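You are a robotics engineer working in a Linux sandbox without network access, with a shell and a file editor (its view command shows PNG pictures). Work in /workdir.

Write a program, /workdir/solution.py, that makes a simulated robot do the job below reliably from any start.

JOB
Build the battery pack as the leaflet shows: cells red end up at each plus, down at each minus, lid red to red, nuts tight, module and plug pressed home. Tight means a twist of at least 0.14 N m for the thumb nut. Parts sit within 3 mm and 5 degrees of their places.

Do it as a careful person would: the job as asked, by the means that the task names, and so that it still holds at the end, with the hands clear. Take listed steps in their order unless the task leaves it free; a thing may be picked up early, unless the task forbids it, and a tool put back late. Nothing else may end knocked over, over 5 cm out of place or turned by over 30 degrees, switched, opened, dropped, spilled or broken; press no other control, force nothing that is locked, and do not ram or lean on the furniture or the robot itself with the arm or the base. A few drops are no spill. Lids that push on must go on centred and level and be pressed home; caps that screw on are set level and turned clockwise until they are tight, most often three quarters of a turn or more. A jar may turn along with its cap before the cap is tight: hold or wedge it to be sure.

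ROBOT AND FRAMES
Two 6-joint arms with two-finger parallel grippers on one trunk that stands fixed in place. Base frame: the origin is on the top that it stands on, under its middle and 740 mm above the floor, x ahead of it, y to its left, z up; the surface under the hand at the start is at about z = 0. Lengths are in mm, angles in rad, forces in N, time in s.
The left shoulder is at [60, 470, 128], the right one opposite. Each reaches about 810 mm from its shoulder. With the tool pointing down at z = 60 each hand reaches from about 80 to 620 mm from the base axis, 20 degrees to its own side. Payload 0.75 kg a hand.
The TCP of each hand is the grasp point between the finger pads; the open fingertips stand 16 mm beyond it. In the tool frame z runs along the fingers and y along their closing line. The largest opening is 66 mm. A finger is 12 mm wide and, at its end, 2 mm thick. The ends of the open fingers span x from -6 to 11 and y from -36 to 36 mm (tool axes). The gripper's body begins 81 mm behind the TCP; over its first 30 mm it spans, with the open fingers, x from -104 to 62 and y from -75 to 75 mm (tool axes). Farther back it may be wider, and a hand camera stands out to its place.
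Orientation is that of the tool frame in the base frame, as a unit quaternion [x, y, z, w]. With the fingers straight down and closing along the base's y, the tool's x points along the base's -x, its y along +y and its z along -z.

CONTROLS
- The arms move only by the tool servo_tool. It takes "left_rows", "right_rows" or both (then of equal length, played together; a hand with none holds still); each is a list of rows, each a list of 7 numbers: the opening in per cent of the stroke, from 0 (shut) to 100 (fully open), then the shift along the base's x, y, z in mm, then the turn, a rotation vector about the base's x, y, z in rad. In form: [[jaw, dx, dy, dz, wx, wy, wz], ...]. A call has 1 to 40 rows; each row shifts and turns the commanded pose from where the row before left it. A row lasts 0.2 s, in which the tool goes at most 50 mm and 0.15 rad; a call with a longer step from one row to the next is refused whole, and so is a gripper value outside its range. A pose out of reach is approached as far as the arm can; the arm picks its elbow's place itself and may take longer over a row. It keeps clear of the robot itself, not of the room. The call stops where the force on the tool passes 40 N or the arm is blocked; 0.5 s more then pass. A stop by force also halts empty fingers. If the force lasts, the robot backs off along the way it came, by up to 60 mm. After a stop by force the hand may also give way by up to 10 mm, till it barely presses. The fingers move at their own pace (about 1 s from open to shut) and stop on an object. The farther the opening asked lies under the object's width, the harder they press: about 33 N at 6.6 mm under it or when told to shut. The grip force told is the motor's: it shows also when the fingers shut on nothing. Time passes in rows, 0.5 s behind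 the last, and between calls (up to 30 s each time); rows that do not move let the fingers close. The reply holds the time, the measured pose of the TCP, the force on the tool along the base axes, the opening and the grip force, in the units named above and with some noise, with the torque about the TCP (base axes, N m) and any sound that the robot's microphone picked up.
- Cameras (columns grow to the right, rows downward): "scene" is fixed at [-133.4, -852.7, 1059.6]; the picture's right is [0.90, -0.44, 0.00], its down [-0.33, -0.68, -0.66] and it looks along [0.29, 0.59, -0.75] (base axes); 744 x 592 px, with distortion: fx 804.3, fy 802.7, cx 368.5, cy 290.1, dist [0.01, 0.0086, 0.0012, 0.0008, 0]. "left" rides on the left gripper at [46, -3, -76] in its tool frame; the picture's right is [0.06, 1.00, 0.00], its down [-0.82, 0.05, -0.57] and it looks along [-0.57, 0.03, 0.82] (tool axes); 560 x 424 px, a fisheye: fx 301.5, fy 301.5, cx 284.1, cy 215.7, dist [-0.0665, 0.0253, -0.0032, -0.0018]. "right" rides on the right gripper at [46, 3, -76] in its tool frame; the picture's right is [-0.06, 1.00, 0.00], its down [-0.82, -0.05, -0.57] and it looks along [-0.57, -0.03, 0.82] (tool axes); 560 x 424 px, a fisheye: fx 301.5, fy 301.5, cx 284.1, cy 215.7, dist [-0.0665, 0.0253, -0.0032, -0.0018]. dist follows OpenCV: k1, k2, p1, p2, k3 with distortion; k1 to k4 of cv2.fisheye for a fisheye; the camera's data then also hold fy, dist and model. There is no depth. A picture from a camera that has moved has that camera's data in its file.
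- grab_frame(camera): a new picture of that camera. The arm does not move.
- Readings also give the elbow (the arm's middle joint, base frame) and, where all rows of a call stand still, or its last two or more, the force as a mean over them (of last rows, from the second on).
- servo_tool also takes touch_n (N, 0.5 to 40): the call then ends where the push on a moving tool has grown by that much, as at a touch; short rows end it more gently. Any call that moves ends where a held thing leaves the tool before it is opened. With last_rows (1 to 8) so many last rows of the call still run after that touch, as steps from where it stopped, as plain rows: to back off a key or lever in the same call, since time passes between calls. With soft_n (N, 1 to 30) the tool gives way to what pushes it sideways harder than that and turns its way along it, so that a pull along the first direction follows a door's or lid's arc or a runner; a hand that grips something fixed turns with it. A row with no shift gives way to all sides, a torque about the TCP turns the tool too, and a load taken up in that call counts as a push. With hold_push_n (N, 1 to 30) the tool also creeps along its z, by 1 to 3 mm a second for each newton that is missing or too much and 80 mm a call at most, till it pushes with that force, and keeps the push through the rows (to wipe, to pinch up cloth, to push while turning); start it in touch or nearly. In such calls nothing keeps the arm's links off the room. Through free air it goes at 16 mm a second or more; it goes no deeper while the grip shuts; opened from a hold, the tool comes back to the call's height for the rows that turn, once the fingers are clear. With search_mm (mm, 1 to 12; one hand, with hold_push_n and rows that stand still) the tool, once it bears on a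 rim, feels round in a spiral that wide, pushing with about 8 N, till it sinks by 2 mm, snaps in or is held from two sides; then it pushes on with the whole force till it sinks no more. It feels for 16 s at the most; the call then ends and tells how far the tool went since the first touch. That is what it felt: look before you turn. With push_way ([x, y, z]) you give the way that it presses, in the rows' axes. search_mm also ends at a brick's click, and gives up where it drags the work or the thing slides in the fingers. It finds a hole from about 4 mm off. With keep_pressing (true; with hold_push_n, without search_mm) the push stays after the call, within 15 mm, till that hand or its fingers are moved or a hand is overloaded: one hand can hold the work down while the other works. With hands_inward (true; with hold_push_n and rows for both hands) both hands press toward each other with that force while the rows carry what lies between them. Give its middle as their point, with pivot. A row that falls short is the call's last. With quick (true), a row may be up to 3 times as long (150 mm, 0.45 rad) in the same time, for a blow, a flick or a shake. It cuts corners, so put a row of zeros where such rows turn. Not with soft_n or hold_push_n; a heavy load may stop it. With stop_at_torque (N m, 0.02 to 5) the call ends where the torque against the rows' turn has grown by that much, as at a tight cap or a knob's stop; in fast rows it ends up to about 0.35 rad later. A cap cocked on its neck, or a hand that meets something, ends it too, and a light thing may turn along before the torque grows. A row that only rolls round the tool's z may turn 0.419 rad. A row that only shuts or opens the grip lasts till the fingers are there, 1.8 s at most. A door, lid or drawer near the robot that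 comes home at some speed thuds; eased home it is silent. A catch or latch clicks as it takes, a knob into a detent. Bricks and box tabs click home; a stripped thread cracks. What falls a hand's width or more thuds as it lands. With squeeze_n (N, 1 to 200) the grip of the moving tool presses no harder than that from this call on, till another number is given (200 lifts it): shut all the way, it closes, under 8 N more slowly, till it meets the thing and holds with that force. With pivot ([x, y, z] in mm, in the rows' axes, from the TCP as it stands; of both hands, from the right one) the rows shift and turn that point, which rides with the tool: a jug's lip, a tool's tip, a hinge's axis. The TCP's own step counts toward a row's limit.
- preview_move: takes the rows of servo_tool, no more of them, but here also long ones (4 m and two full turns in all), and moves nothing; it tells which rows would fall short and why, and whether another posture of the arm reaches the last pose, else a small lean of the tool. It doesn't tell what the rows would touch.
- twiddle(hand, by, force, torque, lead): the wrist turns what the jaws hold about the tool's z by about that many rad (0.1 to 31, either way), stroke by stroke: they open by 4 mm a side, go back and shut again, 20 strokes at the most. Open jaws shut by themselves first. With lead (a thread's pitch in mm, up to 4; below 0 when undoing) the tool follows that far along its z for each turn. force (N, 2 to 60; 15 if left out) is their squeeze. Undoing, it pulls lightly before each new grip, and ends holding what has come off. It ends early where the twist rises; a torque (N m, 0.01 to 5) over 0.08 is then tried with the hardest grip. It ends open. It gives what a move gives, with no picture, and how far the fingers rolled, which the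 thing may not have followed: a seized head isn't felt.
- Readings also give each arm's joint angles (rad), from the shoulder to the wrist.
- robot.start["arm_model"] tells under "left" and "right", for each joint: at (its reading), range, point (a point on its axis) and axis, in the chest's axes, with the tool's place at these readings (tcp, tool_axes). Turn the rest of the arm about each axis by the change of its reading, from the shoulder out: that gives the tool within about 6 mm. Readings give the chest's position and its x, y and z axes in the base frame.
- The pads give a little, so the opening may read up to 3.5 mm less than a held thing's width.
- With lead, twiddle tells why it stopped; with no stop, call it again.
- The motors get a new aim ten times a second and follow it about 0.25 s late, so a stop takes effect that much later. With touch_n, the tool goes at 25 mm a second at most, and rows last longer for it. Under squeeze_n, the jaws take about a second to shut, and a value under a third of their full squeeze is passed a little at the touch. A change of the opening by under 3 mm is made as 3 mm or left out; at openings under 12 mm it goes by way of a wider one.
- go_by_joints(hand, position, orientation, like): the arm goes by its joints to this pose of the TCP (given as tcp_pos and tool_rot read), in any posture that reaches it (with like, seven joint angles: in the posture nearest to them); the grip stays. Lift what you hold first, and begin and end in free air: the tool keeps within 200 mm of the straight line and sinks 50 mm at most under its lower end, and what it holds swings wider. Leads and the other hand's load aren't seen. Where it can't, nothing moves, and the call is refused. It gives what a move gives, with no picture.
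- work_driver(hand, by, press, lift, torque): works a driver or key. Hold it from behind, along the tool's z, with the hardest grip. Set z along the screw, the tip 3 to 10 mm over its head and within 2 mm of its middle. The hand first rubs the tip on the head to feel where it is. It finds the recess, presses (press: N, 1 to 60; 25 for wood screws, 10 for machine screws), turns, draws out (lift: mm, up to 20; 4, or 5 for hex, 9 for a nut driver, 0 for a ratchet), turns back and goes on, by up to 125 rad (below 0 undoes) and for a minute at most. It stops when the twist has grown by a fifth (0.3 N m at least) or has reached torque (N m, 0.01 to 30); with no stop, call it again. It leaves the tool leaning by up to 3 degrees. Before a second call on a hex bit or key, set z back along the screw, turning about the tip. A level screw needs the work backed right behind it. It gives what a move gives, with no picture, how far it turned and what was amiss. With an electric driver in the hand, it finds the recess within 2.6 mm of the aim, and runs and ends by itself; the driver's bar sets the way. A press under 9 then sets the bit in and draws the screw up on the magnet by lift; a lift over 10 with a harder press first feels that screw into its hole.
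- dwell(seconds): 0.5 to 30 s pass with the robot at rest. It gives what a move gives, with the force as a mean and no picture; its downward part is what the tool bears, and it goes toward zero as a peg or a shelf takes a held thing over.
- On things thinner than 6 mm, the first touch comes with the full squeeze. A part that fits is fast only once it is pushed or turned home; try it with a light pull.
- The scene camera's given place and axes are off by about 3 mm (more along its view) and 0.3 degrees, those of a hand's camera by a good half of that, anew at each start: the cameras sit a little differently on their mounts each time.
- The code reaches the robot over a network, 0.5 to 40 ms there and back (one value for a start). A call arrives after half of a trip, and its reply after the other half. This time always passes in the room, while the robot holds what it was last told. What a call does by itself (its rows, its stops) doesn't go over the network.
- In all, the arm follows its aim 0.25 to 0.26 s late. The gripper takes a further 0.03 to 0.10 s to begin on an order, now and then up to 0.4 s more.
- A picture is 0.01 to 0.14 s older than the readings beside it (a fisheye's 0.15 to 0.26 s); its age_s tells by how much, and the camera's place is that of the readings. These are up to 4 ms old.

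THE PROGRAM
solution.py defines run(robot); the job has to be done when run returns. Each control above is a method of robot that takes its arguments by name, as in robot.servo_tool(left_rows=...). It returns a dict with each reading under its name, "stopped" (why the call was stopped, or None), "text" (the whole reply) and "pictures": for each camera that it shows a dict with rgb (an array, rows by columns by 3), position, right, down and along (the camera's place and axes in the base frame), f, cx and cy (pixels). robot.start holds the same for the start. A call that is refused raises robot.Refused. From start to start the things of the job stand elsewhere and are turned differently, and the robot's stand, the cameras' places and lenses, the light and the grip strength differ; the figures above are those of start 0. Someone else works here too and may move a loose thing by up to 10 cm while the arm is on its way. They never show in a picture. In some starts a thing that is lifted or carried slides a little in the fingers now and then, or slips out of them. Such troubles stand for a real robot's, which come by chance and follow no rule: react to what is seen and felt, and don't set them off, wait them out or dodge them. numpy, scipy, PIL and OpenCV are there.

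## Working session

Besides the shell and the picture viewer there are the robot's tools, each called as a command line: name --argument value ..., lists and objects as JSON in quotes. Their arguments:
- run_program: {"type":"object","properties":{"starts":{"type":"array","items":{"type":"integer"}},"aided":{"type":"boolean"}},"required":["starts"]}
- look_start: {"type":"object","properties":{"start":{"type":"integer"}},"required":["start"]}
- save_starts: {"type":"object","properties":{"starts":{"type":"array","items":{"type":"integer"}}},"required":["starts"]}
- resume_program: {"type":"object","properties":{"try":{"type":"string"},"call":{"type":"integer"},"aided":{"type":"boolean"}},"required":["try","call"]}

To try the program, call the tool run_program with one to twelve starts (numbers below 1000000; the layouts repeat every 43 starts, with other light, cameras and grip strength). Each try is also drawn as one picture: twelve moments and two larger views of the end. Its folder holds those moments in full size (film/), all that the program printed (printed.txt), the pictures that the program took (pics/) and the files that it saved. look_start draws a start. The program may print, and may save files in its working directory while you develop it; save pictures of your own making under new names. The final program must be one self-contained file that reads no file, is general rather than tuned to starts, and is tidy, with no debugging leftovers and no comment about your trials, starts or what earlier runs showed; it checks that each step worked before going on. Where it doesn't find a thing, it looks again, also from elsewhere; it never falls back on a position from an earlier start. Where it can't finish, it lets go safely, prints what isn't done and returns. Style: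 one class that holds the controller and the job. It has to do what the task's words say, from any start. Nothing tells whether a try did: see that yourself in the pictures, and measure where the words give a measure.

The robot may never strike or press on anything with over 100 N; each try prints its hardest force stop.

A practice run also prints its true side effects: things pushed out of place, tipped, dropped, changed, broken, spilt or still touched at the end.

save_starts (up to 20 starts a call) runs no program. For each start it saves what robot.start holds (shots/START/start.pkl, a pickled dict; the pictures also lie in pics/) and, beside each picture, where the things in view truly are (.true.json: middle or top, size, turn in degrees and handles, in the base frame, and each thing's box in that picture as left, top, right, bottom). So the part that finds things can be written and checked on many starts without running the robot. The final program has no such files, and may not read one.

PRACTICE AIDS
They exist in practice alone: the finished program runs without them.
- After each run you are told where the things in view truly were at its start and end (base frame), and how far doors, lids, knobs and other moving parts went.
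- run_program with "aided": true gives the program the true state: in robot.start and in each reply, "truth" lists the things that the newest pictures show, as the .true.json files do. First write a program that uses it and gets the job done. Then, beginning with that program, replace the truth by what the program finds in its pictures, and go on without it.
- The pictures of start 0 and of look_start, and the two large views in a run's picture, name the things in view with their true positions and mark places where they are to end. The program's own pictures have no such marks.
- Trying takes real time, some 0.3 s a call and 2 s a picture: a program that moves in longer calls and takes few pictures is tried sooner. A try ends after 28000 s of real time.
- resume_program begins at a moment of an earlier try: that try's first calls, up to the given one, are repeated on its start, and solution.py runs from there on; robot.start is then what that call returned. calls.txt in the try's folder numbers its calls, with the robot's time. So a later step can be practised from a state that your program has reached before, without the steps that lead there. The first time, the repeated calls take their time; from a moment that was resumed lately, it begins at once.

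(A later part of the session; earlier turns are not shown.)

```bash
cd /workdir/dev; cat src/30_vision* src/35_detect*
```

```text
# ---------------------------------------------------------------- comparing parts with pictures

TABLE_RGB = np.array([78, 116, 165.0])
# Per colour, once the table is balanced to TABLE_RGB: log brightness, redness, blueness; their spreads; and the
# correlation of redness with blueness.
PALETTE = np.array([
    [5.76, -0.090, 0.124, 0.20, 0.014, 0.014, -0.10],
    [5.92, -0.036, 0.046, 0.30, 0.015, 0.015, -0.17],
    [5.18, -0.033, 0.044, 0.26, 0.014, 0.014, 0.03],
    [5.62, 0.254, 0.021, 0.18, 0.066, 0.016, -0.43],
    [6.20, -0.025, 0.032, 0.24, 0.025, 0.015, -0.18],
    [5.86, 0.043, -0.202, 0.30, 0.018, 0.045, -0.62],
    [5.05, -0.214, -0.083, 0.25, 0.054, 0.033, 0.85],
    [5.47, -0.213, 0.041, 0.29, 0.070, 0.016, -0.15],
    [5.60, 0.030, -0.159, 0.20, 0.032, 0.040, -0.77],
    [5.66, 0.190, -0.092, 0.23, 0.048, 0.049, -0.85],
    [5.44, -0.115, 0.266, 0.21, 0.026, 0.047, -0.80],
    [5.94, -0.041, 0.043, 0.24, 0.014, 0.017, -0.23],
    [5.27, -0.034, 0.040, 0.27, 0.013, 0.014, 0.00],
    [4.23, -0.029, 0.041, 0.39, 0.016, 0.020, 0.10],
    [0, 0, 0, 1e3, 1e3, 1e3, 0]], np.float32)
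# A finger in the tool's frame, y counted outward from the opening: its corners, and the edges that the camera sees.
FINGER_CORNERS = np.array([[9, 0, 16.4], [-1.5, 0, 16], [8.3, 3.4, 16], [-26.4, 6.9, -53], [-25, 9, -62], [0, 26, -75],
                           [19.5, 25, -38], [22.5, 23.5, -61], [27.5, 23.5, -58], [28.5, 23.7, -46], [28.3, 5, -47]])
FINGER_EDGES = np.array([[[8.53, 3.82, 15], [17.44, 21.1, -28]], [[9, 0.06, 16.51], [0.7, -0.15, 16.09]],
                         [[-1.88, 0.05, 15], [-23.52, 6.07, -45]]])


def hit_solids(shape, eye, way):
    """Distance to the first solid on each ray, that solid's colour and the face that is met."""
    way = np.where(abs(way) < 1e-7, 1e-7, way)
    distance, solid, face = np.full(len(way), np.inf), np.zeros(len(way), int), np.zeros(len(way), int)
    a, b = (shape.low - eye) / way, (shape.high - eye) / way
    inside = np.flatnonzero(np.minimum(a, b).max(1).clip(0) <= np.maximum(a, b).min(1))
    if len(inside):
        way, offset, is_round = way[inside], shape.centre - eye, shape.round
        near, far = 0, np.inf
        for k in range(3):
            middle, half = offset[:, k] / way[:, k, None], shape.half[:, k] / abs(way[:, k, None])
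            near, far = np.maximum(near, middle - half), np.minimum(far, middle + half)
        flat = (way[:, :2] ** 2).sum(1)[:, None]
        middle = way[:, :2] @ offset[is_round, :2].T / flat
        square = middle ** 2 - ((offset[is_round, :2] ** 2).sum(1) - shape.half[is_round, 0] ** 2) / flat
        half = np.where(square > 0, np.sqrt(abs(square)), -1)
        near[:, is_round] = np.maximum(near[:, is_round], middle - half)
        near[:, is_round] += np.where(near[:, is_round] > middle + half, np.inf, 0)
        near[near > far] = np.inf
        solid[inside], distance[inside] = near.argmin(1), near.min(1)
        met = solid[inside]
        gap = abs(way * np.minimum(distance[inside], 1e5)[:, None] - offset[met]) - shape.half[met]
        face[inside] = np.where(is_round[met], 2 * (gap[:, 2] > -1e-4), gap.argmax(1))
    return distance, shape.colour[solid], face


def cast(scene, camera, way):
    """Distance, colour, face and number of the part that each ray (camera's frame) meets first; the table is -1."""
    way = way @ camera[:3, :3].T
    distance, colour = np.full(len(way), np.inf), np.where(way[:, 2] < -0.1, TABLE, ANY)
    face, number = np.zeros(len(way), int), np.full(len(way), -1)
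    for i, (shape, where) in enumerate(scene):
        offset = apply(where, shape.middle) - camera[:3, 3]
        near = np.flatnonzero((way @ offset).clip(0) ** 2 >= offset @ offset - shape.radius ** 2)
        if len(near):
            met = hit_solids(shape, apply(inverse(where), camera[:3, 3]), way[near] @ where[:3, :3])
            first = met[0] < distance[near]
            near = near[first]
            distance[near], colour[near], face[near], number[near] = *(a[first] for a in met), i
    return distance, colour, face, number


def on_finger(points, side, opening):
    return (points + [0, opening / 2, 0]) * [1, side, 1]


def finger_mask(lens, size, mount, opening):
    mask = np.zeros(size, np.uint8)
    for side in (1, -1):
        corners = apply(inverse(mount), on_finger(FINGER_CORNERS, side, opening))
        for piece in (corners[:8], corners[[4, 5, 7, 8, 9, 10]]):
            lines = np.concatenate([piece[:, None] * t + piece * (1 - t) for t in (0, 0.25, 0.5)]).reshape(-1, 3)
            cv2.fillConvexPoly(mask, cv2.convexHull(project(lens, lines).round().astype(np.int32)), 1)
    return cv2.dilate(mask, cv2.getStructuringElement(cv2.MORPH_ELLIPSE, (7, 7))) > 0


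def make_view(picture, mount=None, opening=0.0):
    """A picture with its colours balanced on the table, and the part of it that the fingers leave free."""
    rgb, lens = picture["rgb"].astype(np.float32), lens_of(picture)
    y, x = np.indices(rgb.shape[:2])
    free = np.ones(x.shape, bool)
    if mount is not None:
        free = ~finger_mask(lens, x.shape, mount, opening) & (length(np.stack([x, y], -1) - lens.centre) < 292)
    free[:3] = free[-3:] = free[:, :3] = free[:, -3:] = False
    few = rgb[::4, ::4][free[::4, ::4]]
    red, green, blue = few.T
    table = few[(blue > 1.35 * red) & (green > 1.12 * red) & (blue > 1.15 * green) & (blue > 60)]
    gain = TABLE_RGB / np.median(table, axis=0) if len(table) > 100 else np.ones(3)
    return Record(rgb=cv2.GaussianBlur(rgb * gain.astype(np.float32), (0, 0), 0.6), lens=lens, free=free,
                  camera=camera_pose(picture), hand=None, maps=None)


def usable(view, pixel):
    height, width = view.free.shape
    x, y = pixel[..., 0].round().astype(int), pixel[..., 1].round().astype(int)
    return view.free[y.clip(0, height - 1), x.clip(0, width - 1)]


def sample(image, pixel):
    pixel = pixel.astype(np.float32)
    return cv2.remap(image, pixel[..., 0], pixel[..., 1], cv2.INTER_LINEAR, borderMode=cv2.BORDER_REPLICATE)


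def features(rgb):
    total = rgb.sum(-1) + 24
    return np.stack([np.log(total), (rgb[..., 0] - rgb[..., 1]) / total, (rgb[..., 2] - rgb[..., 1]) / total], -1)


def likeness(feature, colour):
    """How like the given colours these pixels are, from 0 to 1."""
    known = PALETTE[colour]
    bright, red, blue = np.moveaxis((feature - known[..., :3]) / known[..., 3:6], -1, 0)
    link = known[..., 6]
    return 1 / (1 + ((bright ** 2 + red ** 2 + (blue - link * red) ** 2 / (1 - link ** 2)) / 12) ** 2)


def normals(lens, seen, tangent):
    along = project(lens, seen + 0.1 * tangent) - project(lens, seen)
    return along[:, ::-1] * [1, -1]


def visible_edges(view, scene, number):
    """Points on one part's visible edges: their places in the part, their normals and the colours on both sides."""
    shape, where = scene[number]
    to_camera = inverse(view.camera) @ where
    eye = inverse(to_camera)[:3, 3]
    skip = max(1, int(3 * length(eye) / view.lens.f[0] / shape.step))
    own, side, at, tangent = (a[::skip].copy() for a in (shape.own, shape.side, shape.at, shape.tangent))
    flank = side != 0
    out = eye[:2] - shape.centre[own[flank], :2]
    angle = np.arctan2(out[:, 1], out[:, 0]) + side[flank] * np.arccos(
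        np.minimum(shape.half[own[flank], 0] / np.maximum(length(out), 1e-6), 1))
    at[flank, 0], at[flank, 1] = np.cos(angle), np.sin(angle)
    point = shape.centre[own] + shape.half[own] * at
    seen = apply(to_camera, point)
    pixel, depth = project(view.lens, seen), length(seen)
    normal = normals(view.lens, seen, tangent @ to_camera[:3, :3].T)
    keep = np.flatnonzero(usable(view, pixel) & (length(normal) * depth > 0.01 * view.lens.f[0]))
    keep = keep[cast(scene, view.camera, unit(seen[keep]))[0] > depth[keep] - 0.3]
    normal = unit(normal[keep])
    beside = pixel[keep] + np.array([-2.4, -0.4, 0.4, 2.4])[:, None, None] * normal
    _, colour, face, _ = (a.reshape(4, -1) for a in cast(scene, view.camera, rays(view.lens, beside.reshape(-1, 2))))
    look = np.where(colour[1] == colour[2], colour * 3 + face, colour)
    clean = (look[0] == look[1]) & (look[2] == look[3]) & (look[1] != look[2])
    edges = Record(point=point[keep[clean]], normal=normal[clean], colours=colour[1:3, clean].T)
    return place_edges(view, edges, where)


def place_edges(view, edges, where):
    """Sets the edges' pixels, and their slope: how far they move along their normals as the part shifts and turns."""
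    to_camera = inverse(view.camera) @ where
    seen = apply(to_camera, edges.point)
    edges.pixel = project(view.lens, seen)
    moved = project(view.lens, seen + 0.01 * to_camera[:3, :3].T[:, None])
    shift = 100 * ((moved - edges.pixel) * edges.normal).sum(2).T
    edges.slope = np.hstack([shift, np.cross(edges.point, shift)])
    return edges


def edge_scores(view, edges, reach):
    """How much each place along each normal, in half pixels, looks like that edge; the steepness and contrast there."""
    offsets = np.arange(-2 * reach - 5, 2 * reach + 6) / 2
    pixel = edges.pixel[:, None] + offsets[:, None] * edges.normal[:, None]
    along = edges.normal[:, None, ::-1] * [1, -1]
    line = sum(sample(view.rgb, pixel + k * along) for k in (-1, 0, 1)) / 3
    light = line ** 2 / 128
    steep, contrast = length(light[:, 6:-4] - light[:, 4:-6]), length(line[:, 10:] - line[:, :-10])
    feature = features(line)
    like = likeness(feature[:, :-10], edges.colours[:, :1]) * likeness(feature[:, 10:], edges.colours[:, 1:])
    peak = steep / (cv2.dilate(steep, np.ones((1, 11))) + 1e-3)
    score = like * contrast ** 2 / (contrast ** 2 + 18 ** 2) * peak ** 2 * usable(view, pixel[:, 5:-5])
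    return score.astype(np.float32), steep, contrast


def nearest_edges(view, edges, reach):
    """The best edge near each point: its offset along the normal, and its weight."""
    score, steep, contrast = edge_scores(view, edges, reach + 2)
    offsets = np.arange(score.shape[1]) / 2 - reach - 2
    score[:, :2] = score[:, -2:] = 0
    score[:, 2:-2] *= (steep[:, 2:-2] >= steep[:, 1:-3]) & (steep[:, 2:-2] > steep[:, 3:-1])
    rows = np.arange(len(score))
    best = (score * np.exp(-0.5 * (offsets / (0.8 * reach)) ** 2)).argmax(1).clip(2, len(offsets) - 3)
    a, b, c = (steep[rows, best + k] for k in (-2, 0, 2))
    fine = (0.5 * (a - c) / np.minimum(a - 2 * b + c, -1e-3)).clip(-0.6, 0.6)
    return offsets[best] + fine, score[rows, best] * np.minimum(contrast[rows, best] / 60, 1)


def search_edges(view, edges, effect, random):
    """The mix of the given unit changes that brings most edges onto their like in the picture (cross-entropy)."""
    reach = int(np.clip(3 * np.percentile(length(effect), 70) + 2, 4, 45))
    score, size = edge_scores(view, edges, reach)[0], effect.shape[1]
    mean, root = np.zeros(size), 1.3 * np.eye(size)
    for blur in (reach / 3, reach / 5, reach / 8, reach / 12, 1.5, 1):
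        blurred = np.pad(cv2.GaussianBlur(score, (0, 1), max(blur, 1)), ((0, 0), (1, 1)))
        tries = mean + random.standard_normal((200 * size, size)) @ root.T
        columns = (2 * (tries @ effect.T + reach) + 1.5).astype(int).clip(0, blurred.shape[1] - 1)
        total = blurred[np.arange(len(score)), columns].sum(1) * np.exp(-0.01 * (tries ** 2).sum(1))
        best = tries[np.argsort(-total)[:10 * size]]
        mean, root = best.mean(0), np.linalg.cholesky(1.5 * np.atleast_2d(np.cov(best.T)) + 1e-4 * np.eye(size))
    return mean


def agreement(view, scene, number):
    """How well the picture's colours fit one part's visible surface, from 0 to 1, and that surface's pixels."""
    shape, where = scene[number]
    outline = project(view.lens, apply(inverse(view.camera) @ where, corners_of(shape))).clip(0, view.free.shape[::-1])
    low, high = outline.min(0), outline.max(0)
    step = max(1.0, np.sqrt(np.prod(high - low) / 1500))
    pixel = np.mgrid[low[0]:high[0]:step, low[1]:high[1]:step].reshape(2, -1).T
    pixel = pixel[usable(view, pixel)]
    _, colour, _, met = cast(scene, view.camera, rays(view.lens, pixel))
    own = (met == number) & (colour != ANY)
    if not own.any():
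        return 0.0, 0.0
    like = likeness(features(sample(view.rgb, pixel[own][None])[0]), colour[own])
    return float(like.mean()), own.sum() * step ** 2


def measure_mount(view, mount, opening):
    """The camera's true place on the tool, from the outlines of the open fingers."""
    counts, spread, change = (30, 12, 30), np.array([1.5, 1.5, 3, 0.003, 0.003, 0.003]), np.zeros(6)
    line = np.concatenate([np.linspace(a, b, n) for (a, b), n in zip(FINGER_EDGES, counts)])
    tangent = np.repeat(unit(FINGER_EDGES[:, 1] - FINGER_EDGES[:, 0]), counts, 0)
    point = np.concatenate([on_finger(line, side, opening) for side in (1, -1)])
    inner = np.concatenate([on_finger(0 * line + [4, 5, 0], side, opening) for side in (1, -1)])
    tangent, rows = np.concatenate([tangent, tangent * [1, -1, 1]]), np.arange(len(point))
    for reach in (20, 14, 8, 5, 3, 3):
        to_camera = inverse(mount @ twist(change))
        seen = apply(to_camera, point)
        pixel, normal = project(view.lens, seen), unit(normals(view.lens, seen, tangent @ to_camera[:3, :3].T))
        normal *= np.sign(((pixel - project(view.lens, apply(to_camera, inner))) * normal).sum(1))[:, None]
        offsets = np.arange(-2 * reach - 4, 2 * reach + 5) / 2
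        grey = sample(view.rgb, pixel[:, None] + offsets[:, None] * normal[:, None]).mean(2)
        steep = (grey[:, 2:] ** 2 - grey[:, :-2] ** 2) / 128
        best = ((grey[:, 6:-2] + 8) / (grey[:, 2:-6] + 8)).argmax(1) + 3
        for _ in range(2):
            best = (best + np.argmax([steep[rows, best + k] for k in (-1, 0, 1)], 0) - 1).clip(2, steep.shape[1] - 3)
        a, b, c = (steep[rows, best + k] for k in (-2, 0, 2))
        found = offsets[best + 1] + (0.5 * (a - c) / np.minimum(a - 2 * b + c, -1e-3)).clip(-0.6, 0.6)
        shift = 100 * ((project(view.lens, seen + 0.01 * np.eye(3)[:, None]) - pixel) * normal).sum(2).T
        slope, step = -np.hstack([shift, np.cross(seen, shift)]), np.zeros(6)
        for scale in (reach / 2, reach / 4, reach / 6):
            weighted = slope.T * (np.clip(b / 25, 0, 1) / (1 + ((found - slope @ step) / scale) ** 2))
            step = np.linalg.solve(weighted @ slope + np.diag(spread ** -2), weighted @ found - change / spread ** 2)
        change += step
    return mount @ twist(change)



# ---------------------------------------------------------------- finding parts by their colours

WORK_LOW, WORK_HIGH = np.array([[-100, -600], [640, 600]])
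FAMILIES = [(STEEL, WHITE, GREY), (BLACK, DARK, PIT), (YELLOW, BRASS), [TABLE], [RED], [GREEN], [TEAL], [ORANGE], [BLUE]]
LEAFLET = make_shape([box(ANY, span(430), (-3, 100), (0, 303))])
LEAFLET_LEAN = spin(X, -0.47)


def on_table(place):
    return pose((*place[:2], 0), turn(place[2] * Z))


def in_work_area(points):
    return ((points[..., :2] > WORK_LOW) & (points[..., :2] < WORK_HIGH)).all(-1)


def grouped(groups, weights):
    """A pattern: groups of points, each of one colour."""
    sizes = [len(points) for _, points in groups]
    return Record(point=np.concatenate([points for _, points in groups]), weight=np.divide(weights, sum(weights)),
                  colour=np.repeat([colour for colour, _ in groups], sizes),
                  mean=np.repeat(np.eye(len(sizes)) / sizes, sizes, 0))


def make_pattern(scene, eye, margin):
    """What an eye sees of a thing that stands at the origin, and of the table just round it."""
    shape, where = scene[0]
    ahead, radius, size = apply(where, shape.middle) - eye, shape.radius + margin + 6, 100
    across = unit(np.cross(ahead, (1, 0.618, 0)))
    grid = np.linspace(-radius, radius, size)
    way = unit(ahead + grid[:, None, None] * across + grid[:, None] * unit(np.cross(ahead, across))).reshape(-1, 3)
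    distance, colour, _, number = cast(scene, pose(eye), way)
    hit, step = number >= 0, grid[1] - grid[0]
    height = np.median(eye[2] + way[hit, 2] * distance[hit]) / 2
    points = eye + way * np.where(hit, distance, (height - eye[2]) / way[:, 2].clip(None, -0.01))[:, None]
    out = step * cv2.distanceTransform((~hit).astype(np.uint8).reshape(size, size), cv2.DIST_L2, 5).ravel()
    groups, weights = [], []
    for own in np.setdiff1d(colour[hit], ANY):
        inside = np.flatnonzero(cv2.erode((colour == own).astype(np.uint8).reshape(size, size), np.ones((2, 2))))
        if len(inside) > (0.2 if own in (BLACK, DARK, PIT) else 0.02) * hit.sum():
            groups.append((own, points[inside[np.linspace(0, len(inside) - 1, 10 + int(len(inside) ** 0.5)).astype(int)]]))
            weights.append(len(inside) ** 0.35)
    ring = np.flatnonzero((out > margin) & (out < margin + max(2, step)))
    return grouped([*groups, (TABLE, points[ring[::1 + len(ring) // 70]])], [*weights, 0.6 * sum(weights)])


def pattern_scores(view, maps, pattern, places):
    """For each place (x, y and turn), how well all the pattern's colours are met, from 0 to 1."""
    flat = (pattern.point[:, 0] + 1j * pattern.point[:, 1]) * np.exp(1j * places[:, 2:])
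    points = np.stack([flat.real + places[:, :1], flat.imag + places[:, 1:2], flat.real * 0 + pattern.point[:, 2]], -1)
    like = maps[(pattern.colour, *pixels_of(view, points))]
    return (np.exp(np.log(like @ pattern.mean + 0.1) @ pattern.weight) - 0.1) * in_work_area(places)


def climb(view, maps, pattern, places, spreads, random):
    """Improves each of these places by random steps of falling size."""
    radius = length(pattern.point[:, :2]).mean()
    for spread in spreads:
        steps = random.standard_normal((len(places), 40 + 300 // len(places), 3))
        steps[:, 0] = 0
        tries = places[:, None] + spread * steps * [1, 1, 0.7 / radius]
        scores = pattern_scores(view, maps, pattern, tries.reshape(-1, 3)).reshape(len(places), -1)
        places = tries[np.arange(len(places)), scores.argmax(1)]
    return places, scores.max(1)


def distinct(places, scores, apart, count):
    """The best places, leaving out those that lie near a better one."""
    kept, places = [], places[np.argsort(-scores)]
    while len(places) and len(kept) < count:
        kept.append(places[0])
        places = places[length(places[:, :2] - places[0, :2]) > apart]
    return np.array(kept)


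def seed_places(view, maps, pattern, random):
    """Random places at which a point of a pattern meets a pixel of its colour."""
    seeds, eye = [np.zeros((1, 3))], view.camera[:3, 3]
    for colour in np.setdiff1d(pattern.colour, TABLE):
        pixels, own = np.argwhere(maps[colour] > 0.5)[:, ::-1], pattern.point[pattern.colour == colour]
        if len(pixels) > 5:
            way = rays(view.lens, random.choice(pixels, 6000)) @ view.camera[:3, :3].T
            point, yaw = random.choice(own, 6000), random.uniform(-np.pi, np.pi, 6000)
            met = eye + way * ((point[:, 2] - eye[2]) / way[:, 2].clip(None, -0.01))[:, None]
            flat = (point[:, 0] + 1j * point[:, 1]) * np.exp(1j * yaw)
            seeds.append(np.c_[met[:, 0] - flat.real, met[:, 1] - flat.imag, yaw][in_work_area(met)][:1000])
    return np.concatenate(seeds)


def colour_maps(view, scene):
    """How like each colour every pixel is; where fingers or known things are, no colour counts for or against."""
    if view.maps is None:
        feature = features(view.rgb)
        view.maps = np.array([likeness(feature, colour) for colour in range(ANY)])
        best = view.maps.max(0)
        for family in map(list, FAMILIES):
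            view.maps[family] = np.minimum(3 * view.maps[family], 1) * (view.maps[family].max(0) / best) ** 4
    height, width = view.free.shape
    pixel = np.moveaxis(np.mgrid[1:height:3, 1:width:3][::-1], 0, -1)
    taken = cast(scene, view.camera, rays(view.lens, pixel.reshape(-1, 2)))[3].reshape(pixel.shape[:2]) >= 0
    taken = cv2.resize(cv2.dilate(taken.astype(np.uint8), np.ones((3, 3))), (width, height)) > 0
    maps = np.where(view.free & ~taken, view.maps, np.float32(0.1))
    maps[TABLE][taken | ~view.free] = 0.6
    return maps


def pixels_of(view, points):
    """Rows and columns at which points of the base frame are seen; points out of sight fall on the border."""
    x, y = np.moveaxis(project(view.lens, apply(inverse(view.camera), points)).round().astype(int), -1, 0)
    return y.clip(0, view.free.shape[0] - 1), x.clip(0, view.free.shape[1] - 1)


def detect(view, maps, scene, random):
    """The best score and place of a thing that is given as it stands at the origin."""
    def improved(place, spreads):
        eye = apply(inverse(on_table(place)), view.camera[:3, 3])
        seen = make_pattern(scene, eye, 0.8 + 1.5 * length(eye) / view.lens.f[0])
        (place,), (score,) = climb(view, maps, seen, place[None], spreads, random)
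        return score, place

    pattern, radius = make_pattern(scene, 3000 * Z, 10), scene[0][0].radius
    places = seed_places(view, maps, pattern, random)
    places = distinct(places, pattern_scores(view, maps, pattern, places), radius / 4, 30)
    places, scores = climb(view, maps, pattern, places, radius / np.array([4, 6, 10, 16]), random)
    if scores.max() < 0.2:
        return 0.0, places[0]
    good = scores > 0.7 * scores.max()
    found = [improved(place + [0, 0, turned], radius / np.array([3, 5, 10]))
             for place in distinct(places[good], scores[good], radius, 3) for turned in np.arange(8) * np.pi / 4]
    for count, spreads in ((5, (4, 3, 2)), (3, (2, 1, 0.5))):
        found = [improved(place, spreads) for _, place in sorted(found, key=lambda pair: -pair[0])[:count]]
    return max(found, key=lambda pair: pair[0])


def detect_leaflet(view, maps, random):
    """The leaflet stands ahead and faces the robot; its white margins and the table round its foot give its place."""
    def line(start, end, lean=LEAFLET_LEAN):
        return apply(lean, np.linspace(start, end, 16))

    pattern = grouped([(WHITE, line((-205, 0, 5), (205, 0, 5))), (TABLE, line((-215, -6, 0), (215, -6, 0), np.eye(4))),
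                       (WHITE, np.concatenate([line((x, 0, 5), (x, 0, 250)) for x in (-205, 205)])),
                       (TABLE, np.concatenate([line((x, 0, 0), (x, 0, 70)) for x in (-217, 217)])),
                       (WHITE, np.concatenate([line((-195, 0, z), (195, 0, z)) for z in (30, 80, 130, 200)])),
                       (TABLE, line((-215, -30, 0), (215, -30, 0), np.eye(4)))], [1, 1, 1, 1, 2, 1])
    maps = np.maximum(maps, 0.5 * maps[[BLACK, DARK, PIT]].max(0))
    places = random.uniform((250, -350, -1.95), (560, 350, -1.2), (40000, 3))
    scores = np.concatenate([pattern_scores(view, maps, pattern, some) for some in np.split(places, 20)])
    places, scores = climb(view, maps, pattern, distinct(places, scores, 15, 30), (20, 14, 10, 7, 5, 3, 2), random)
    scores *= abs(places[:, 2] + np.pi / 2) < 0.45
    return scores.max(), places[scores.argmax()]


def without_arms(view, other):
    """Fills in what the dark arms hide in a fixed camera's picture from another one."""
    dark = [cv2.blur(colour_maps(some, [])[[BLACK, DARK, PIT]].max(0), (9, 9)) for some in (view, other)]
    view.rgb, view.maps = np.where((dark[0] > dark[1] + 0.3)[..., None], other.rgb, view.rgb), None
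    return view


def cell_in_stand(hole, red_up):
    return pose((*hole, CELL_IN_STAND)) @ spin(X, 0 if red_up else np.pi)


def read_stand(view, scene, stand, holes, random):
    """The poses in the stand of the cells that are plainly seen in these holes."""
    maps = np.concatenate([colour_maps(view, []), [0.5 * view.free]])
    options = {hole: [[], [cell_in_stand(hole, True)], [cell_in_stand(hole, False)]] for hole in holes}
    chosen, sure = {hole: options[hole][2] for hole in holes}, {}
    for hole in holes * 2:
        points = np.r_[random.uniform((-6, -6, 26), (6, 6, 33), (150, 3)), random.uniform(-6, (6, 6, 26), (80, 3))]
        points = apply(stand, points + (*hole, CELL_IN_STAND))
        way, scores = unit(apply(inverse(view.camera), points)), []
        for chosen[hole] in options[hole]:
            cells = [(SHAPES["cell"], stand @ local) for some in chosen.values() for local in some]
            scores.append(maps[(cast(scene + cells, view.camera, way)[1], *pixels_of(view, points))].mean())
        _, second, best = np.argsort(scores)
        chosen[hole], sure[hole] = options[hole][best], scores[best] > max(0.6, scores[second] + 0.12)
    return [local for hole in holes if sure[hole] for local in chosen[hole]]
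```

```bash
cd /workdir/dev; cat src/40_arm* src/45_grasps* src/50_state*
```

```text
# ---------------------------------------------------------------- the arms

SHOULDERS = dict(left=np.array([60, 470, 128.1]), right=np.array([60, -470, 128.1]))
JOINT_AXES = (Z, Y, Y, Z, Y, Z)
LINKS = np.array([[0, 0, 0], [59.55, 0, 300], [0, 0, 200], [0, 0, 100], [0, 0, 104.7], [0, 0, 95]])
UPPER_ARM, FOREARM, HAND = length(LINKS[1]), 300.0, 199.7
ELBOW_OFFSET = np.arctan2(LINKS[1, 0], LINKS[1, 2])
JOINT_LOW, JOINT_HIGH = np.array([[-2.7, -1.5, 0.52, -1.9, 0.3, -2.98], [2.7, 1.17, 2.9, 1.9, 2.14, 2.98]])
PLAY = np.array([5.5, 10, 6, 1.5, 2, 3]) * 1e-3
MASSES = [(1, (20, 0, 190), 0.8), (2, (0, 0, 180), 1.2), (5, (0, 0, -20), 0.9)]
SOFTNESS = np.array([0, 18, 23, 0, 0, 0]) * 1e-6
COMPLIANCE = np.array([2.6, 2.8, 3.2, 12, 15, 12]) * 1e-6
STROKE = 66.1


def chain(joints):
    """The frames of the six joints and of the tool, from the shoulder."""
    frames, end = [], np.eye(4)
    for axis, angle, link in zip(JOINT_AXES, joints, LINKS):
        frames.append(end @ spin(axis, angle))
        end = frames[-1] @ pose(link)
    return frames + [end]


def solve_joints(tools):
    """Joint angles, elbow up, for tool poses given from the shoulder; out of reach the elbow comes out straight."""
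    axes = tools[..., :3, :3]
    wrist = tools[..., :3, 3] - HAND * axes[..., 2]
    swing, out = np.arctan2(wrist[..., 1], wrist[..., 0]), length(wrist[..., :2])
    bend = np.arccos(((length(wrist) ** 2 - UPPER_ARM ** 2 - FOREARM ** 2) / (2 * UPPER_ARM * FOREARM)).clip(-1, 1))
    lean = np.arctan2(out, wrist[..., 2]) - np.arctan2(FOREARM * np.sin(bend), UPPER_ARM + FOREARM * np.cos(bend))
    forearm = Rotation.from_euler("ZY", np.stack([swing, lean + bend], -1).reshape(-1, 2)).as_matrix()
    rest = np.swapaxes(forearm.reshape(axes.shape), -1, -2) @ axes
    return np.stack([swing, lean - ELBOW_OFFSET, bend + ELBOW_OFFSET, np.arctan2(rest[..., 1, 2], rest[..., 0, 2]),
                     np.arccos(rest[..., 2, 2].clip(-1, 1)), np.arctan2(rest[..., 2, 1], -rest[..., 2, 0])], -1)


def droop(joints):
    """How far each joint must be led against the arm's weight."""
    frames = chain(joints)
    masses = [(apply(frames[i], place), mass) for i, place, mass in MASSES]
    return SOFTNESS * [sum(mass * np.cross(at - frames[j][:3, 3], Z) for at, mass in masses[max(0, min(j - 1, 2)):])
                       @ frames[j][:3, :3] @ JOINT_AXES[j] for j in range(6)]


def ramp(distance, speed):
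    """The share of a move that is done after each row, starting and ending gently."""
    return (1 - np.cos(np.linspace(0, np.pi, 3 + int(np.ceil(8 * distance / speed))))) / 2


def finger_balls():
    balls = []
    for z in (14.5, 12, 9, 5.5, 1.5, -3, -8.5, -15, -23, -32, -43, -56):
        back, front = -0.36 * (16 - z), 9.7 + 0.21 * (16 - z)
        inner, outer = 0.1 * (16 - z), min(2.7 + 0.4 * (16 - z), 28)
        radius = (outer - inner) / 2
        balls += [(x, inner + radius, z, radius) for x in np.linspace(back + radius * 0.8, front - radius * 0.8, 4)]
    return np.array(balls)


FINGER_BALLS = finger_balls()
BODY_BALLS = np.array([(x, y, -97, 22) for x in (-20, 10, 40) for y in (-54, -27, 0, 27, 54)]
                      + [(x, y, z, 24) for x, z in ((-50, -110), (-82, -105), (-85, -135)) for y in (-12, 12)]
                      + [(0, 0, z, 45) for z in (-130, -165, -200, -215)], float)


def hand_balls(opening):
    """Balls that fill the gripper, in the tool's frame: x, y, z and radius."""
    finger = FINGER_BALLS + [0, opening / 2, 0, 0]
    return np.concatenate([finger, finger * [1, -1, 1, 1], BODY_BALLS])


def part_balls(shape):
    """Balls that roughly fill a part."""
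    size = shape.high - shape.low
    radius = size.min() / 2
    lines = [np.linspace(low + radius, high - radius, 1 + int(np.ceil((high - low) / radius - 2.1)))
             for low, high in zip(shape.low, shape.high)]
    centres = np.stack(np.meshgrid(*lines), -1).reshape(-1, 3)
    return np.c_[centres, np.full(len(centres), radius)]


TRUNK = [(make_shape([disc(ANY, 0, 0, 49, (0, 45)), disc(ANY, 0, 0, 42, (45, 105))]), np.eye(4)),
         (make_shape([disc(ANY, 0, 0, 28, (0, 560))]), pose((0, 0, 85), turn(-0.38 * Y)))]
TRUNK += [(make_shape([disc(ANY, 0, 0, 115, (0, 14)), disc(ANY, 0, 0, 75, (14, 170)),
                       box(ANY, (-215, 0), span(110), (0, 55))]), pose(shoulder * [1, 1, 0]))
          for shoulder in SHOULDERS.values()]
PARKED = np.array([0, -0.35, 1.9, 0, 1.59, 0])


# ---------------------------------------------------------------- grasps

SPREAD = 12


def make_seat(parent, local, entry, hover):
    """A part's place in its parent (the table is None), and the heights above it at which it enters and is clear."""
    return Record(parent=parent, local=local, entry=entry, hover=hover)


def make_grasp(centre, approach, closing, width, depth, cost, ahead=4.0):
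    """The tool's pose in a part's frame that has the part's centre of grip so far ahead of and beyond the TCP."""
    axes = np.column_stack([np.cross(closing, approach), closing, approach])
    return Record(tool=pose(centre - axes @ (ahead, 0, depth), axes), width=width, cost=cost,
                  unsteady=(centre[0] / 35) ** 2)


def leaning(closing, degrees):
    return turn(np.radians(degrees) * closing) @ -Z


def fan(centre, closings, width, depth, leans, cost=0.0):
    """Grasps that lean from straight down by these angles about the closing line."""
    return [make_grasp(np.array(centre), leaning(closing, lean), closing, width, depth,
                       cost + 0.3 * (min(abs(lean), 180 - abs(lean)) / 45) ** 2) for closing in closings for lean in leans]


def flipped(grasps):
    return [Record(**{**vars(grasp), "tool": spin(Y, np.pi) @ grasp.tool}) for grasp in grasps]


def bar_grasps(closings):
    return [grasp for x in (0, 22, -22, 44, -44, 66, -66)
            for grasp in fan((x, 0, 6.5), closings, 30, 11, (0, 15, -15, 30, -30), (x / 90) ** 2)]


CELL_GRASPS = (fan((0, 0, 18), [Y], 18, 3, (0, 12, -12, 24, -24, 36, -36))
               + fan((0, 0, 19), [Y], 18, 11, (35, -35, 45, -45, 55, -55), 0.5)
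               + [make_grasp(0 * Z, X, Y, 18, 10, 0.2)])
GRASPS = dict(
    cell=CELL_GRASPS + flipped(CELL_GRASPS),
    spacer=bar_grasps([Y]), lid=bar_grasps([Y, -Y]),
    nut=[make_grasp(11.5 * Z, -Z, Y, 20.2, 10.5, 0, 0)],
    module=fan((-5, 0, 14.5), [Y, -Y], 12.5, 12, (0, 10, -10, 20, -20)),
    plug=fan((0, 0, 15.5), [X, -X], 18.6, 13.5, (0, 35, -35, 45, -45, 55, -55, 72, -72, 90, -90)))
# The turns after which a part is as before.
EQUALS = {kind: np.array([spin(Z, 2 * np.pi * i / count) for i in range(count)])
          for kind, count in dict(cell=24, nut=24, spacer=2, plug=2, lid=1, module=1).items()}
# How a part can be left lying on the table.
RESTS = dict(cell=[pose(9 * Z, turn(np.pi / 2 * Y))], plug=[pose((0, 16, 5.7), turn(np.pi / 2 * X))],
             **{kind: [np.eye(4)] for kind in ("cradle", "stand", "spacer", "lid", "nut", "module")})



# ---------------------------------------------------------------- the controller and the job

KINDS = ["cradle", "stand", *["cell"] * 6, "spacer", "lid", "nut", "nut", "module", "plug"]
# Spread of an arm's errors: joint offsets, shift and turn of its foot, and what is left at the tool in any posture.
ARM_SPREAD = np.array([0.02, 0.008, 0.008, 0.05, 0.025, 0.03, 4, 4, 3, 0.007, 0.007, 0.003,
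                       0.5, 0.5, 0.5, 0.004, 0.004, 0.002])
RUN_DOWN = 30.0
ASIDE = [(0, 0), (1.3, 0), (-1.3, 0), (0, 1.3), (0, -1.3), (2.6, 0), (-2.6, 0)]
CAMERA_SPREAD = np.array([3, 3, 6, 0.006, 0.006, 0.006])


def make_steps(cradle, lid):
    """The leaflet's steps in their order: which kind of part goes into which seat."""
    def step(name, kind, parent, local, entry, hover):
        return Record(name=name, kind=kind, seat=make_seat(parent, local, entry, hover), turned=0.0,
                      fast=kind not in ("nut", "module", "plug"))

    return [*[step(f"cell in socket {i + 1}", "cell", cradle, pose((SOCKETS[i], 0, CELL_IN_CRADLE)) @ spin(X, np.pi * i),
                   12.7, 75) for i in (0, 2, 4, 1, 3, 5)],
            step("spacer", "spacer", cradle, pose(POST_TOP * Z), 28.3, 55),
            step("lid", "lid", cradle, pose((CELL_IN_CRADLE + CELL_HALF) * Z), 15.5, 45),
            *[step(f"thumb nut {i + 1}", "nut", cradle, pose((x, 0, 89.6)), 1.4, 32) for i, x in enumerate(STUDS)],
            step("module", "module", lid, pose((MODULE_X, 0, 15)), 4, 34),
            step("plug", "plug", lid, pose((PLUG_X, 0, 15)), 4, 34)]


class Setback(Exception):
    """A step did not go as meant; the job takes stock and tries again."""


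class NoWay(Setback):
    """An arm has no clear way to a pose."""


class Impasse(Exception):
    """The job can't be finished."""


class PackBuilder:
    def __init__(self, robot):
        self.robot, self.random = robot, np.random.default_rng(0)
        self.hands = [self.make_hand(name, slice(18 * i, 18 * i + 18)) for i, name in enumerate(SHOULDERS)]
        self.scene_camera = Record(name="scene", slot=slice(36, 42), parent=None, mount=np.eye(4),
                                   local=camera_pose(robot.start["pictures"]["scene"]))
        self.parts = [Record(kind=kind, shape=SHAPES[kind], slot=slice(42 + 6 * i, 48 + 6 * i), parent=None, local=None,
                             seat=None, match=None, hint=None, ghost=[], rough=True)
                      for i, kind in enumerate(KINDS)]
        self.cradle, self.stand, self.lid = (self.parts[KINDS.index(kind)] for kind in ("cradle", "stand", "lid"))
        self.covariance = np.diag(np.r_[ARM_SPREAD, ARM_SPREAD, CAMERA_SPREAD, np.zeros(6 * len(KINDS))] ** 2)
        self.fixtures, self.steps = list(TRUNK), make_steps(self.cradle, self.lid)

    def make_hand(self, name, slot):
        start, shoulder = self.robot.start, SHOULDERS[name]
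        picture, opening = start["pictures"][name], start[name + "_grip_width"]
        tool = pose(start[name + "_tcp_pos"], Rotation.from_quat(start[name + "_tool_rot"]).as_matrix())
        joints, given = solve_joints(pose(-shoulder) @ tool), inverse(tool) @ camera_pose(picture)
        view = make_view(picture, given, opening)
        return Record(name=name, shoulder=shoulder, slot=slot, error=np.zeros(18), given_mount=given,
                      mount=measure_mount(view, given, opening), sight=Record(lens=view.lens, free=view.free), joints=joints,
                      command=joints, bias=np.zeros(6), play=PLAY, way=np.zeros(6), in_step=False, opening=opening,
                      jaw=100.0, held=None, angles=start[name + "_joint angles"], force=0 * Z, torque=0 * Z)

    # ------------------------------------------------------------ where things are

    def lineage(self, part):
        """A part and the parts that bear it, from the lowest up."""
        return [*self.lineage(part.parent), part] if part in self.parts else []

    def known(self, kind=None):
        return [part for part in self.parts
                if kind in (None, part.kind) and all(link.local is not None for link in self.lineage(part))]

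    @staticmethod
    def foot(hand):
        return pose(hand.shoulder, np.eye(3)) @ twist(hand.error[6:12])

    def tool_at(self, hand, joints):
        """Where the tool truly is at these readings of the joints."""
        return self.foot(hand) @ chain(joints + hand.error[:6])[-1] @ twist(hand.error[12:])

    def joints_for(self, hand, tools):
        return solve_joints(inverse(self.foot(hand)) @ tools @ inverse(twist(hand.error[12:]))) - hand.error[:6]

    def where(self, thing):
        if thing in self.hands:
            return self.tool_at(thing, thing.joints)
        return np.eye(4) if thing is None else self.where(thing.parent) @ thing.local

    def motion(self, thing):
        """How each entry of the filter's state shifts and turns a hand or a part, in the base frame."""
        if thing is None:
            return np.zeros((6, len(self.covariance)))
        if thing in self.hands:
            result, foot = self.motion(None), self.foot(thing)
            axes = [adjoint(foot @ frame)[:, 3:] @ axis for frame, axis in zip(chain(thing.joints), JOINT_AXES)]
            result[:, thing.slot] = np.column_stack([*axes, adjoint(foot), adjoint(self.where(thing))])
        else:
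            result = self.motion(thing.parent)
            result[:, thing.slot] = adjoint(self.where(thing))
        return result

    def link(self, hand, part):
        """How each entry of the state moves a part against a hand's camera, in the part's frame."""
        return adjoint(inverse(self.where(part))) @ (self.motion(part) - self.motion(hand))

    def loosen(self, part, shift, yaw, rise=0.0, tilt=0.0):
        """Allows that a part has moved by about so much: along the table, about the upright, up, and out of level."""
        axes = np.kron(np.eye(2), self.where(part)[:3, :3])
        spread = axes.T @ np.diag([shift, shift, rise, tilt, tilt, yaw]) ** 2 @ axes
        if part.kind in ("cell", "nut"):
            spread[5] = spread[:, 5] = 0
        self.covariance[part.slot, part.slot] += spread

    def assign(self, part, parent, where, spread, seat=None):
        """Takes a part to be at this pose, on or in the parent (the table is None), whatever was known before."""
        part.local, part.parent, part.seat, part.ghost = inverse(self.where(parent)) @ where, parent, seat, []
        self.covariance[part.slot] = self.covariance[:, part.slot] = 0
        self.loosen(part, *spread)

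    def correct(self, change):
        for hand in self.hands:
            hand.error = hand.error + change[hand.slot]
        for thing in (self.scene_camera, *self.known()):
            thing.local = thing.local @ twist(change[thing.slot])

    def snapshot(self):
        return self.covariance.copy(), [(thing, dict(vars(thing))) for thing in (*self.hands, *self.parts, self.scene_camera)]

    def restore(self, snapshot):
        self.covariance = snapshot[0].copy()
        for thing, fields in snapshot[1]:
            vars(thing).update(fields)

    def set_joints(self, hand, joints):
        """Takes new readings; what is left of the arm's error fades as its posture changes."""
        keep, rest = np.exp(-length(joints - hand.joints) / 0.7), slice(hand.slot.start + 12, hand.slot.stop)
        self.covariance[rest] *= keep
        self.covariance[:, rest] *= keep
        self.covariance[rest, rest] += np.diag((1 - keep ** 2) * ARM_SPREAD[12:] ** 2)
        hand.error[12:] *= keep
        hand.joints = joints

    def scene(self, ignore=()):
        return [(part.shape, self.where(part)) for part in self.known() if part not in ignore] + self.fixtures

    # ------------------------------------------------------------ looking

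    def picture(self, hand):
        picture = self.robot.grab_frame(camera=hand.name)["pictures"][hand.name]
        if hand is self.scene_camera:
            view = make_view(picture)
        else:
            self.set_joints(hand, solve_joints(pose(-hand.shoulder) @ camera_pose(picture) @ inverse(hand.given_mount)))
            view = make_view(picture, hand.mount, hand.opening)
        view.hand, view.camera = hand, self.where(hand) @ hand.mount
        return view

    def look(self, hand):
        view = self.picture(hand)
        for part in self.known():
            self.loosen(part, 0.05, 0.0005)
        self.refine(view)
        return view

    def edges_in(self, view, parts):
        scene, known = self.scene(), self.known()
        edges = {part: visible_edges(view, scene, known.index(part)) for part in parts}
        return {part: found for part, found in edges.items() if len(found.point) >= 8}

    def refine(self, view):
        """Fits arm and parts to a picture, and notes for each part what share of its edges was found there."""
        def change_by(step):
            change[:] += step
            self.correct(step)
            view.camera = self.where(view.hand) @ view.hand.mount

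        change, (values, vectors) = np.zeros(len(self.covariance)), np.linalg.eigh(self.covariance)
        change_by(0 * change)
        for part in self.parts:
            part.match = None
        parts = [part for part in self.known() if length(self.where(part)[:3, 3] - view.camera[:3, 3]) < 2.3 * view.lens.f[0]]
        root = vectors * np.sqrt(values.clip(0))
        edges = self.edges_in(view, parts)
        for group in [parts, *[[part] for part in parts]]:
            for scale in (1.0, 0.3):
                step, rest = self.search(view, {part: edges[part] for part in group if part in edges}, scale * root)
                if step is None:
                    break
                change_by(step)
                edges = {part: found for part, found in edges.items() if part not in group}
                edges.update(self.edges_in(view, group))
                searched = rest / scale
            if group is parts and (step is not None or scale < 1):
                root = searched
        covariance = self.covariance
        for reach in (4, 2, 2):
            step, covariance = self.settle(view, edges, change, reach)
            change_by(step)
            if reach == 4:
                edges = self.edges_in(view, parts)
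            else:
                edges = {part: found for part, found in edges.items() if part.match > 0.25}
        self.covariance = (covariance + covariance.T) / 2

    def search(self, view, edges, root):
        """A wide search along the changes that move these edges most; gives the change and the spread that is left."""
        if not edges:
            return None, root
        for part, found in edges.items():
            place_edges(view, found, self.where(part))
        effect = np.concatenate([found.slope @ self.link(view.hand, part) for part, found in edges.items()]) @ root
        few = slice(None, None, 1 + len(effect) // 400)
        ways, sizes, mixes = np.linalg.svd(effect[few], full_matrices=False)
        count = min(6, (sizes > 0.7 * np.sqrt(len(ways))).sum())
        if not count:
            return None, root
        joined = Record(**{name: np.concatenate([getattr(found, name) for found in edges.values()])[few]
                           for name in ("pixel", "normal", "colours")})
        basis = root @ mixes[:count].T
        mix = search_edges(view, joined, ways[:, :count] * sizes[:count], self.random)
        return basis @ mix, root - basis @ mixes[:count]

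    def settle(self, view, edges, change, reach):
        """One robust update of the filter from the edges nearest to where they are expected."""
        measures = [(part, place_edges(view, found, self.where(part)).slope, self.link(view.hand, part),
                     *nearest_edges(view, found, reach)) for part, found in edges.items()]
        step, size = np.zeros(len(change)), len(change)
        for scale in (reach / 2, reach / 3, reach / 4):
            information, pull = np.zeros((size, size)), np.zeros(size)
            for part, slope, link, offset, weight in measures:
                miss = offset - slope @ (link @ step)
                part.match = np.mean((abs(miss) < 1) & (weight > 0.1))
                weighted = slope.T * (2 * weight / (1 + (miss / scale) ** 2))
                flaw = 0.05 + 0.0008 * length(self.where(part)[:3, 3] - view.camera[:3, 3])
                flaws = np.repeat([flaw, flaw / part.shape.radius], 3) ** 2
                weighted = link.T @ np.linalg.solve(np.eye(6) + weighted @ slope * flaws, weighted)
                information, pull = information + weighted @ slope @ link, pull + weighted @ offset
            covariance = np.linalg.solve(np.eye(size) + self.covariance @ information, self.covariance)
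            step = covariance @ (pull + information @ change) - change
        return step, covariance

    def seen(self, view, part):
        """Whether a fitted picture shows a part where it is thought to be; None if too little of it is in sight."""
        fit, area = agreement(view, self.scene(), self.known().index(part))
        return None if part.match is None or area < 200 else bool(part.match > 0.25 and fit > 0.33)
```

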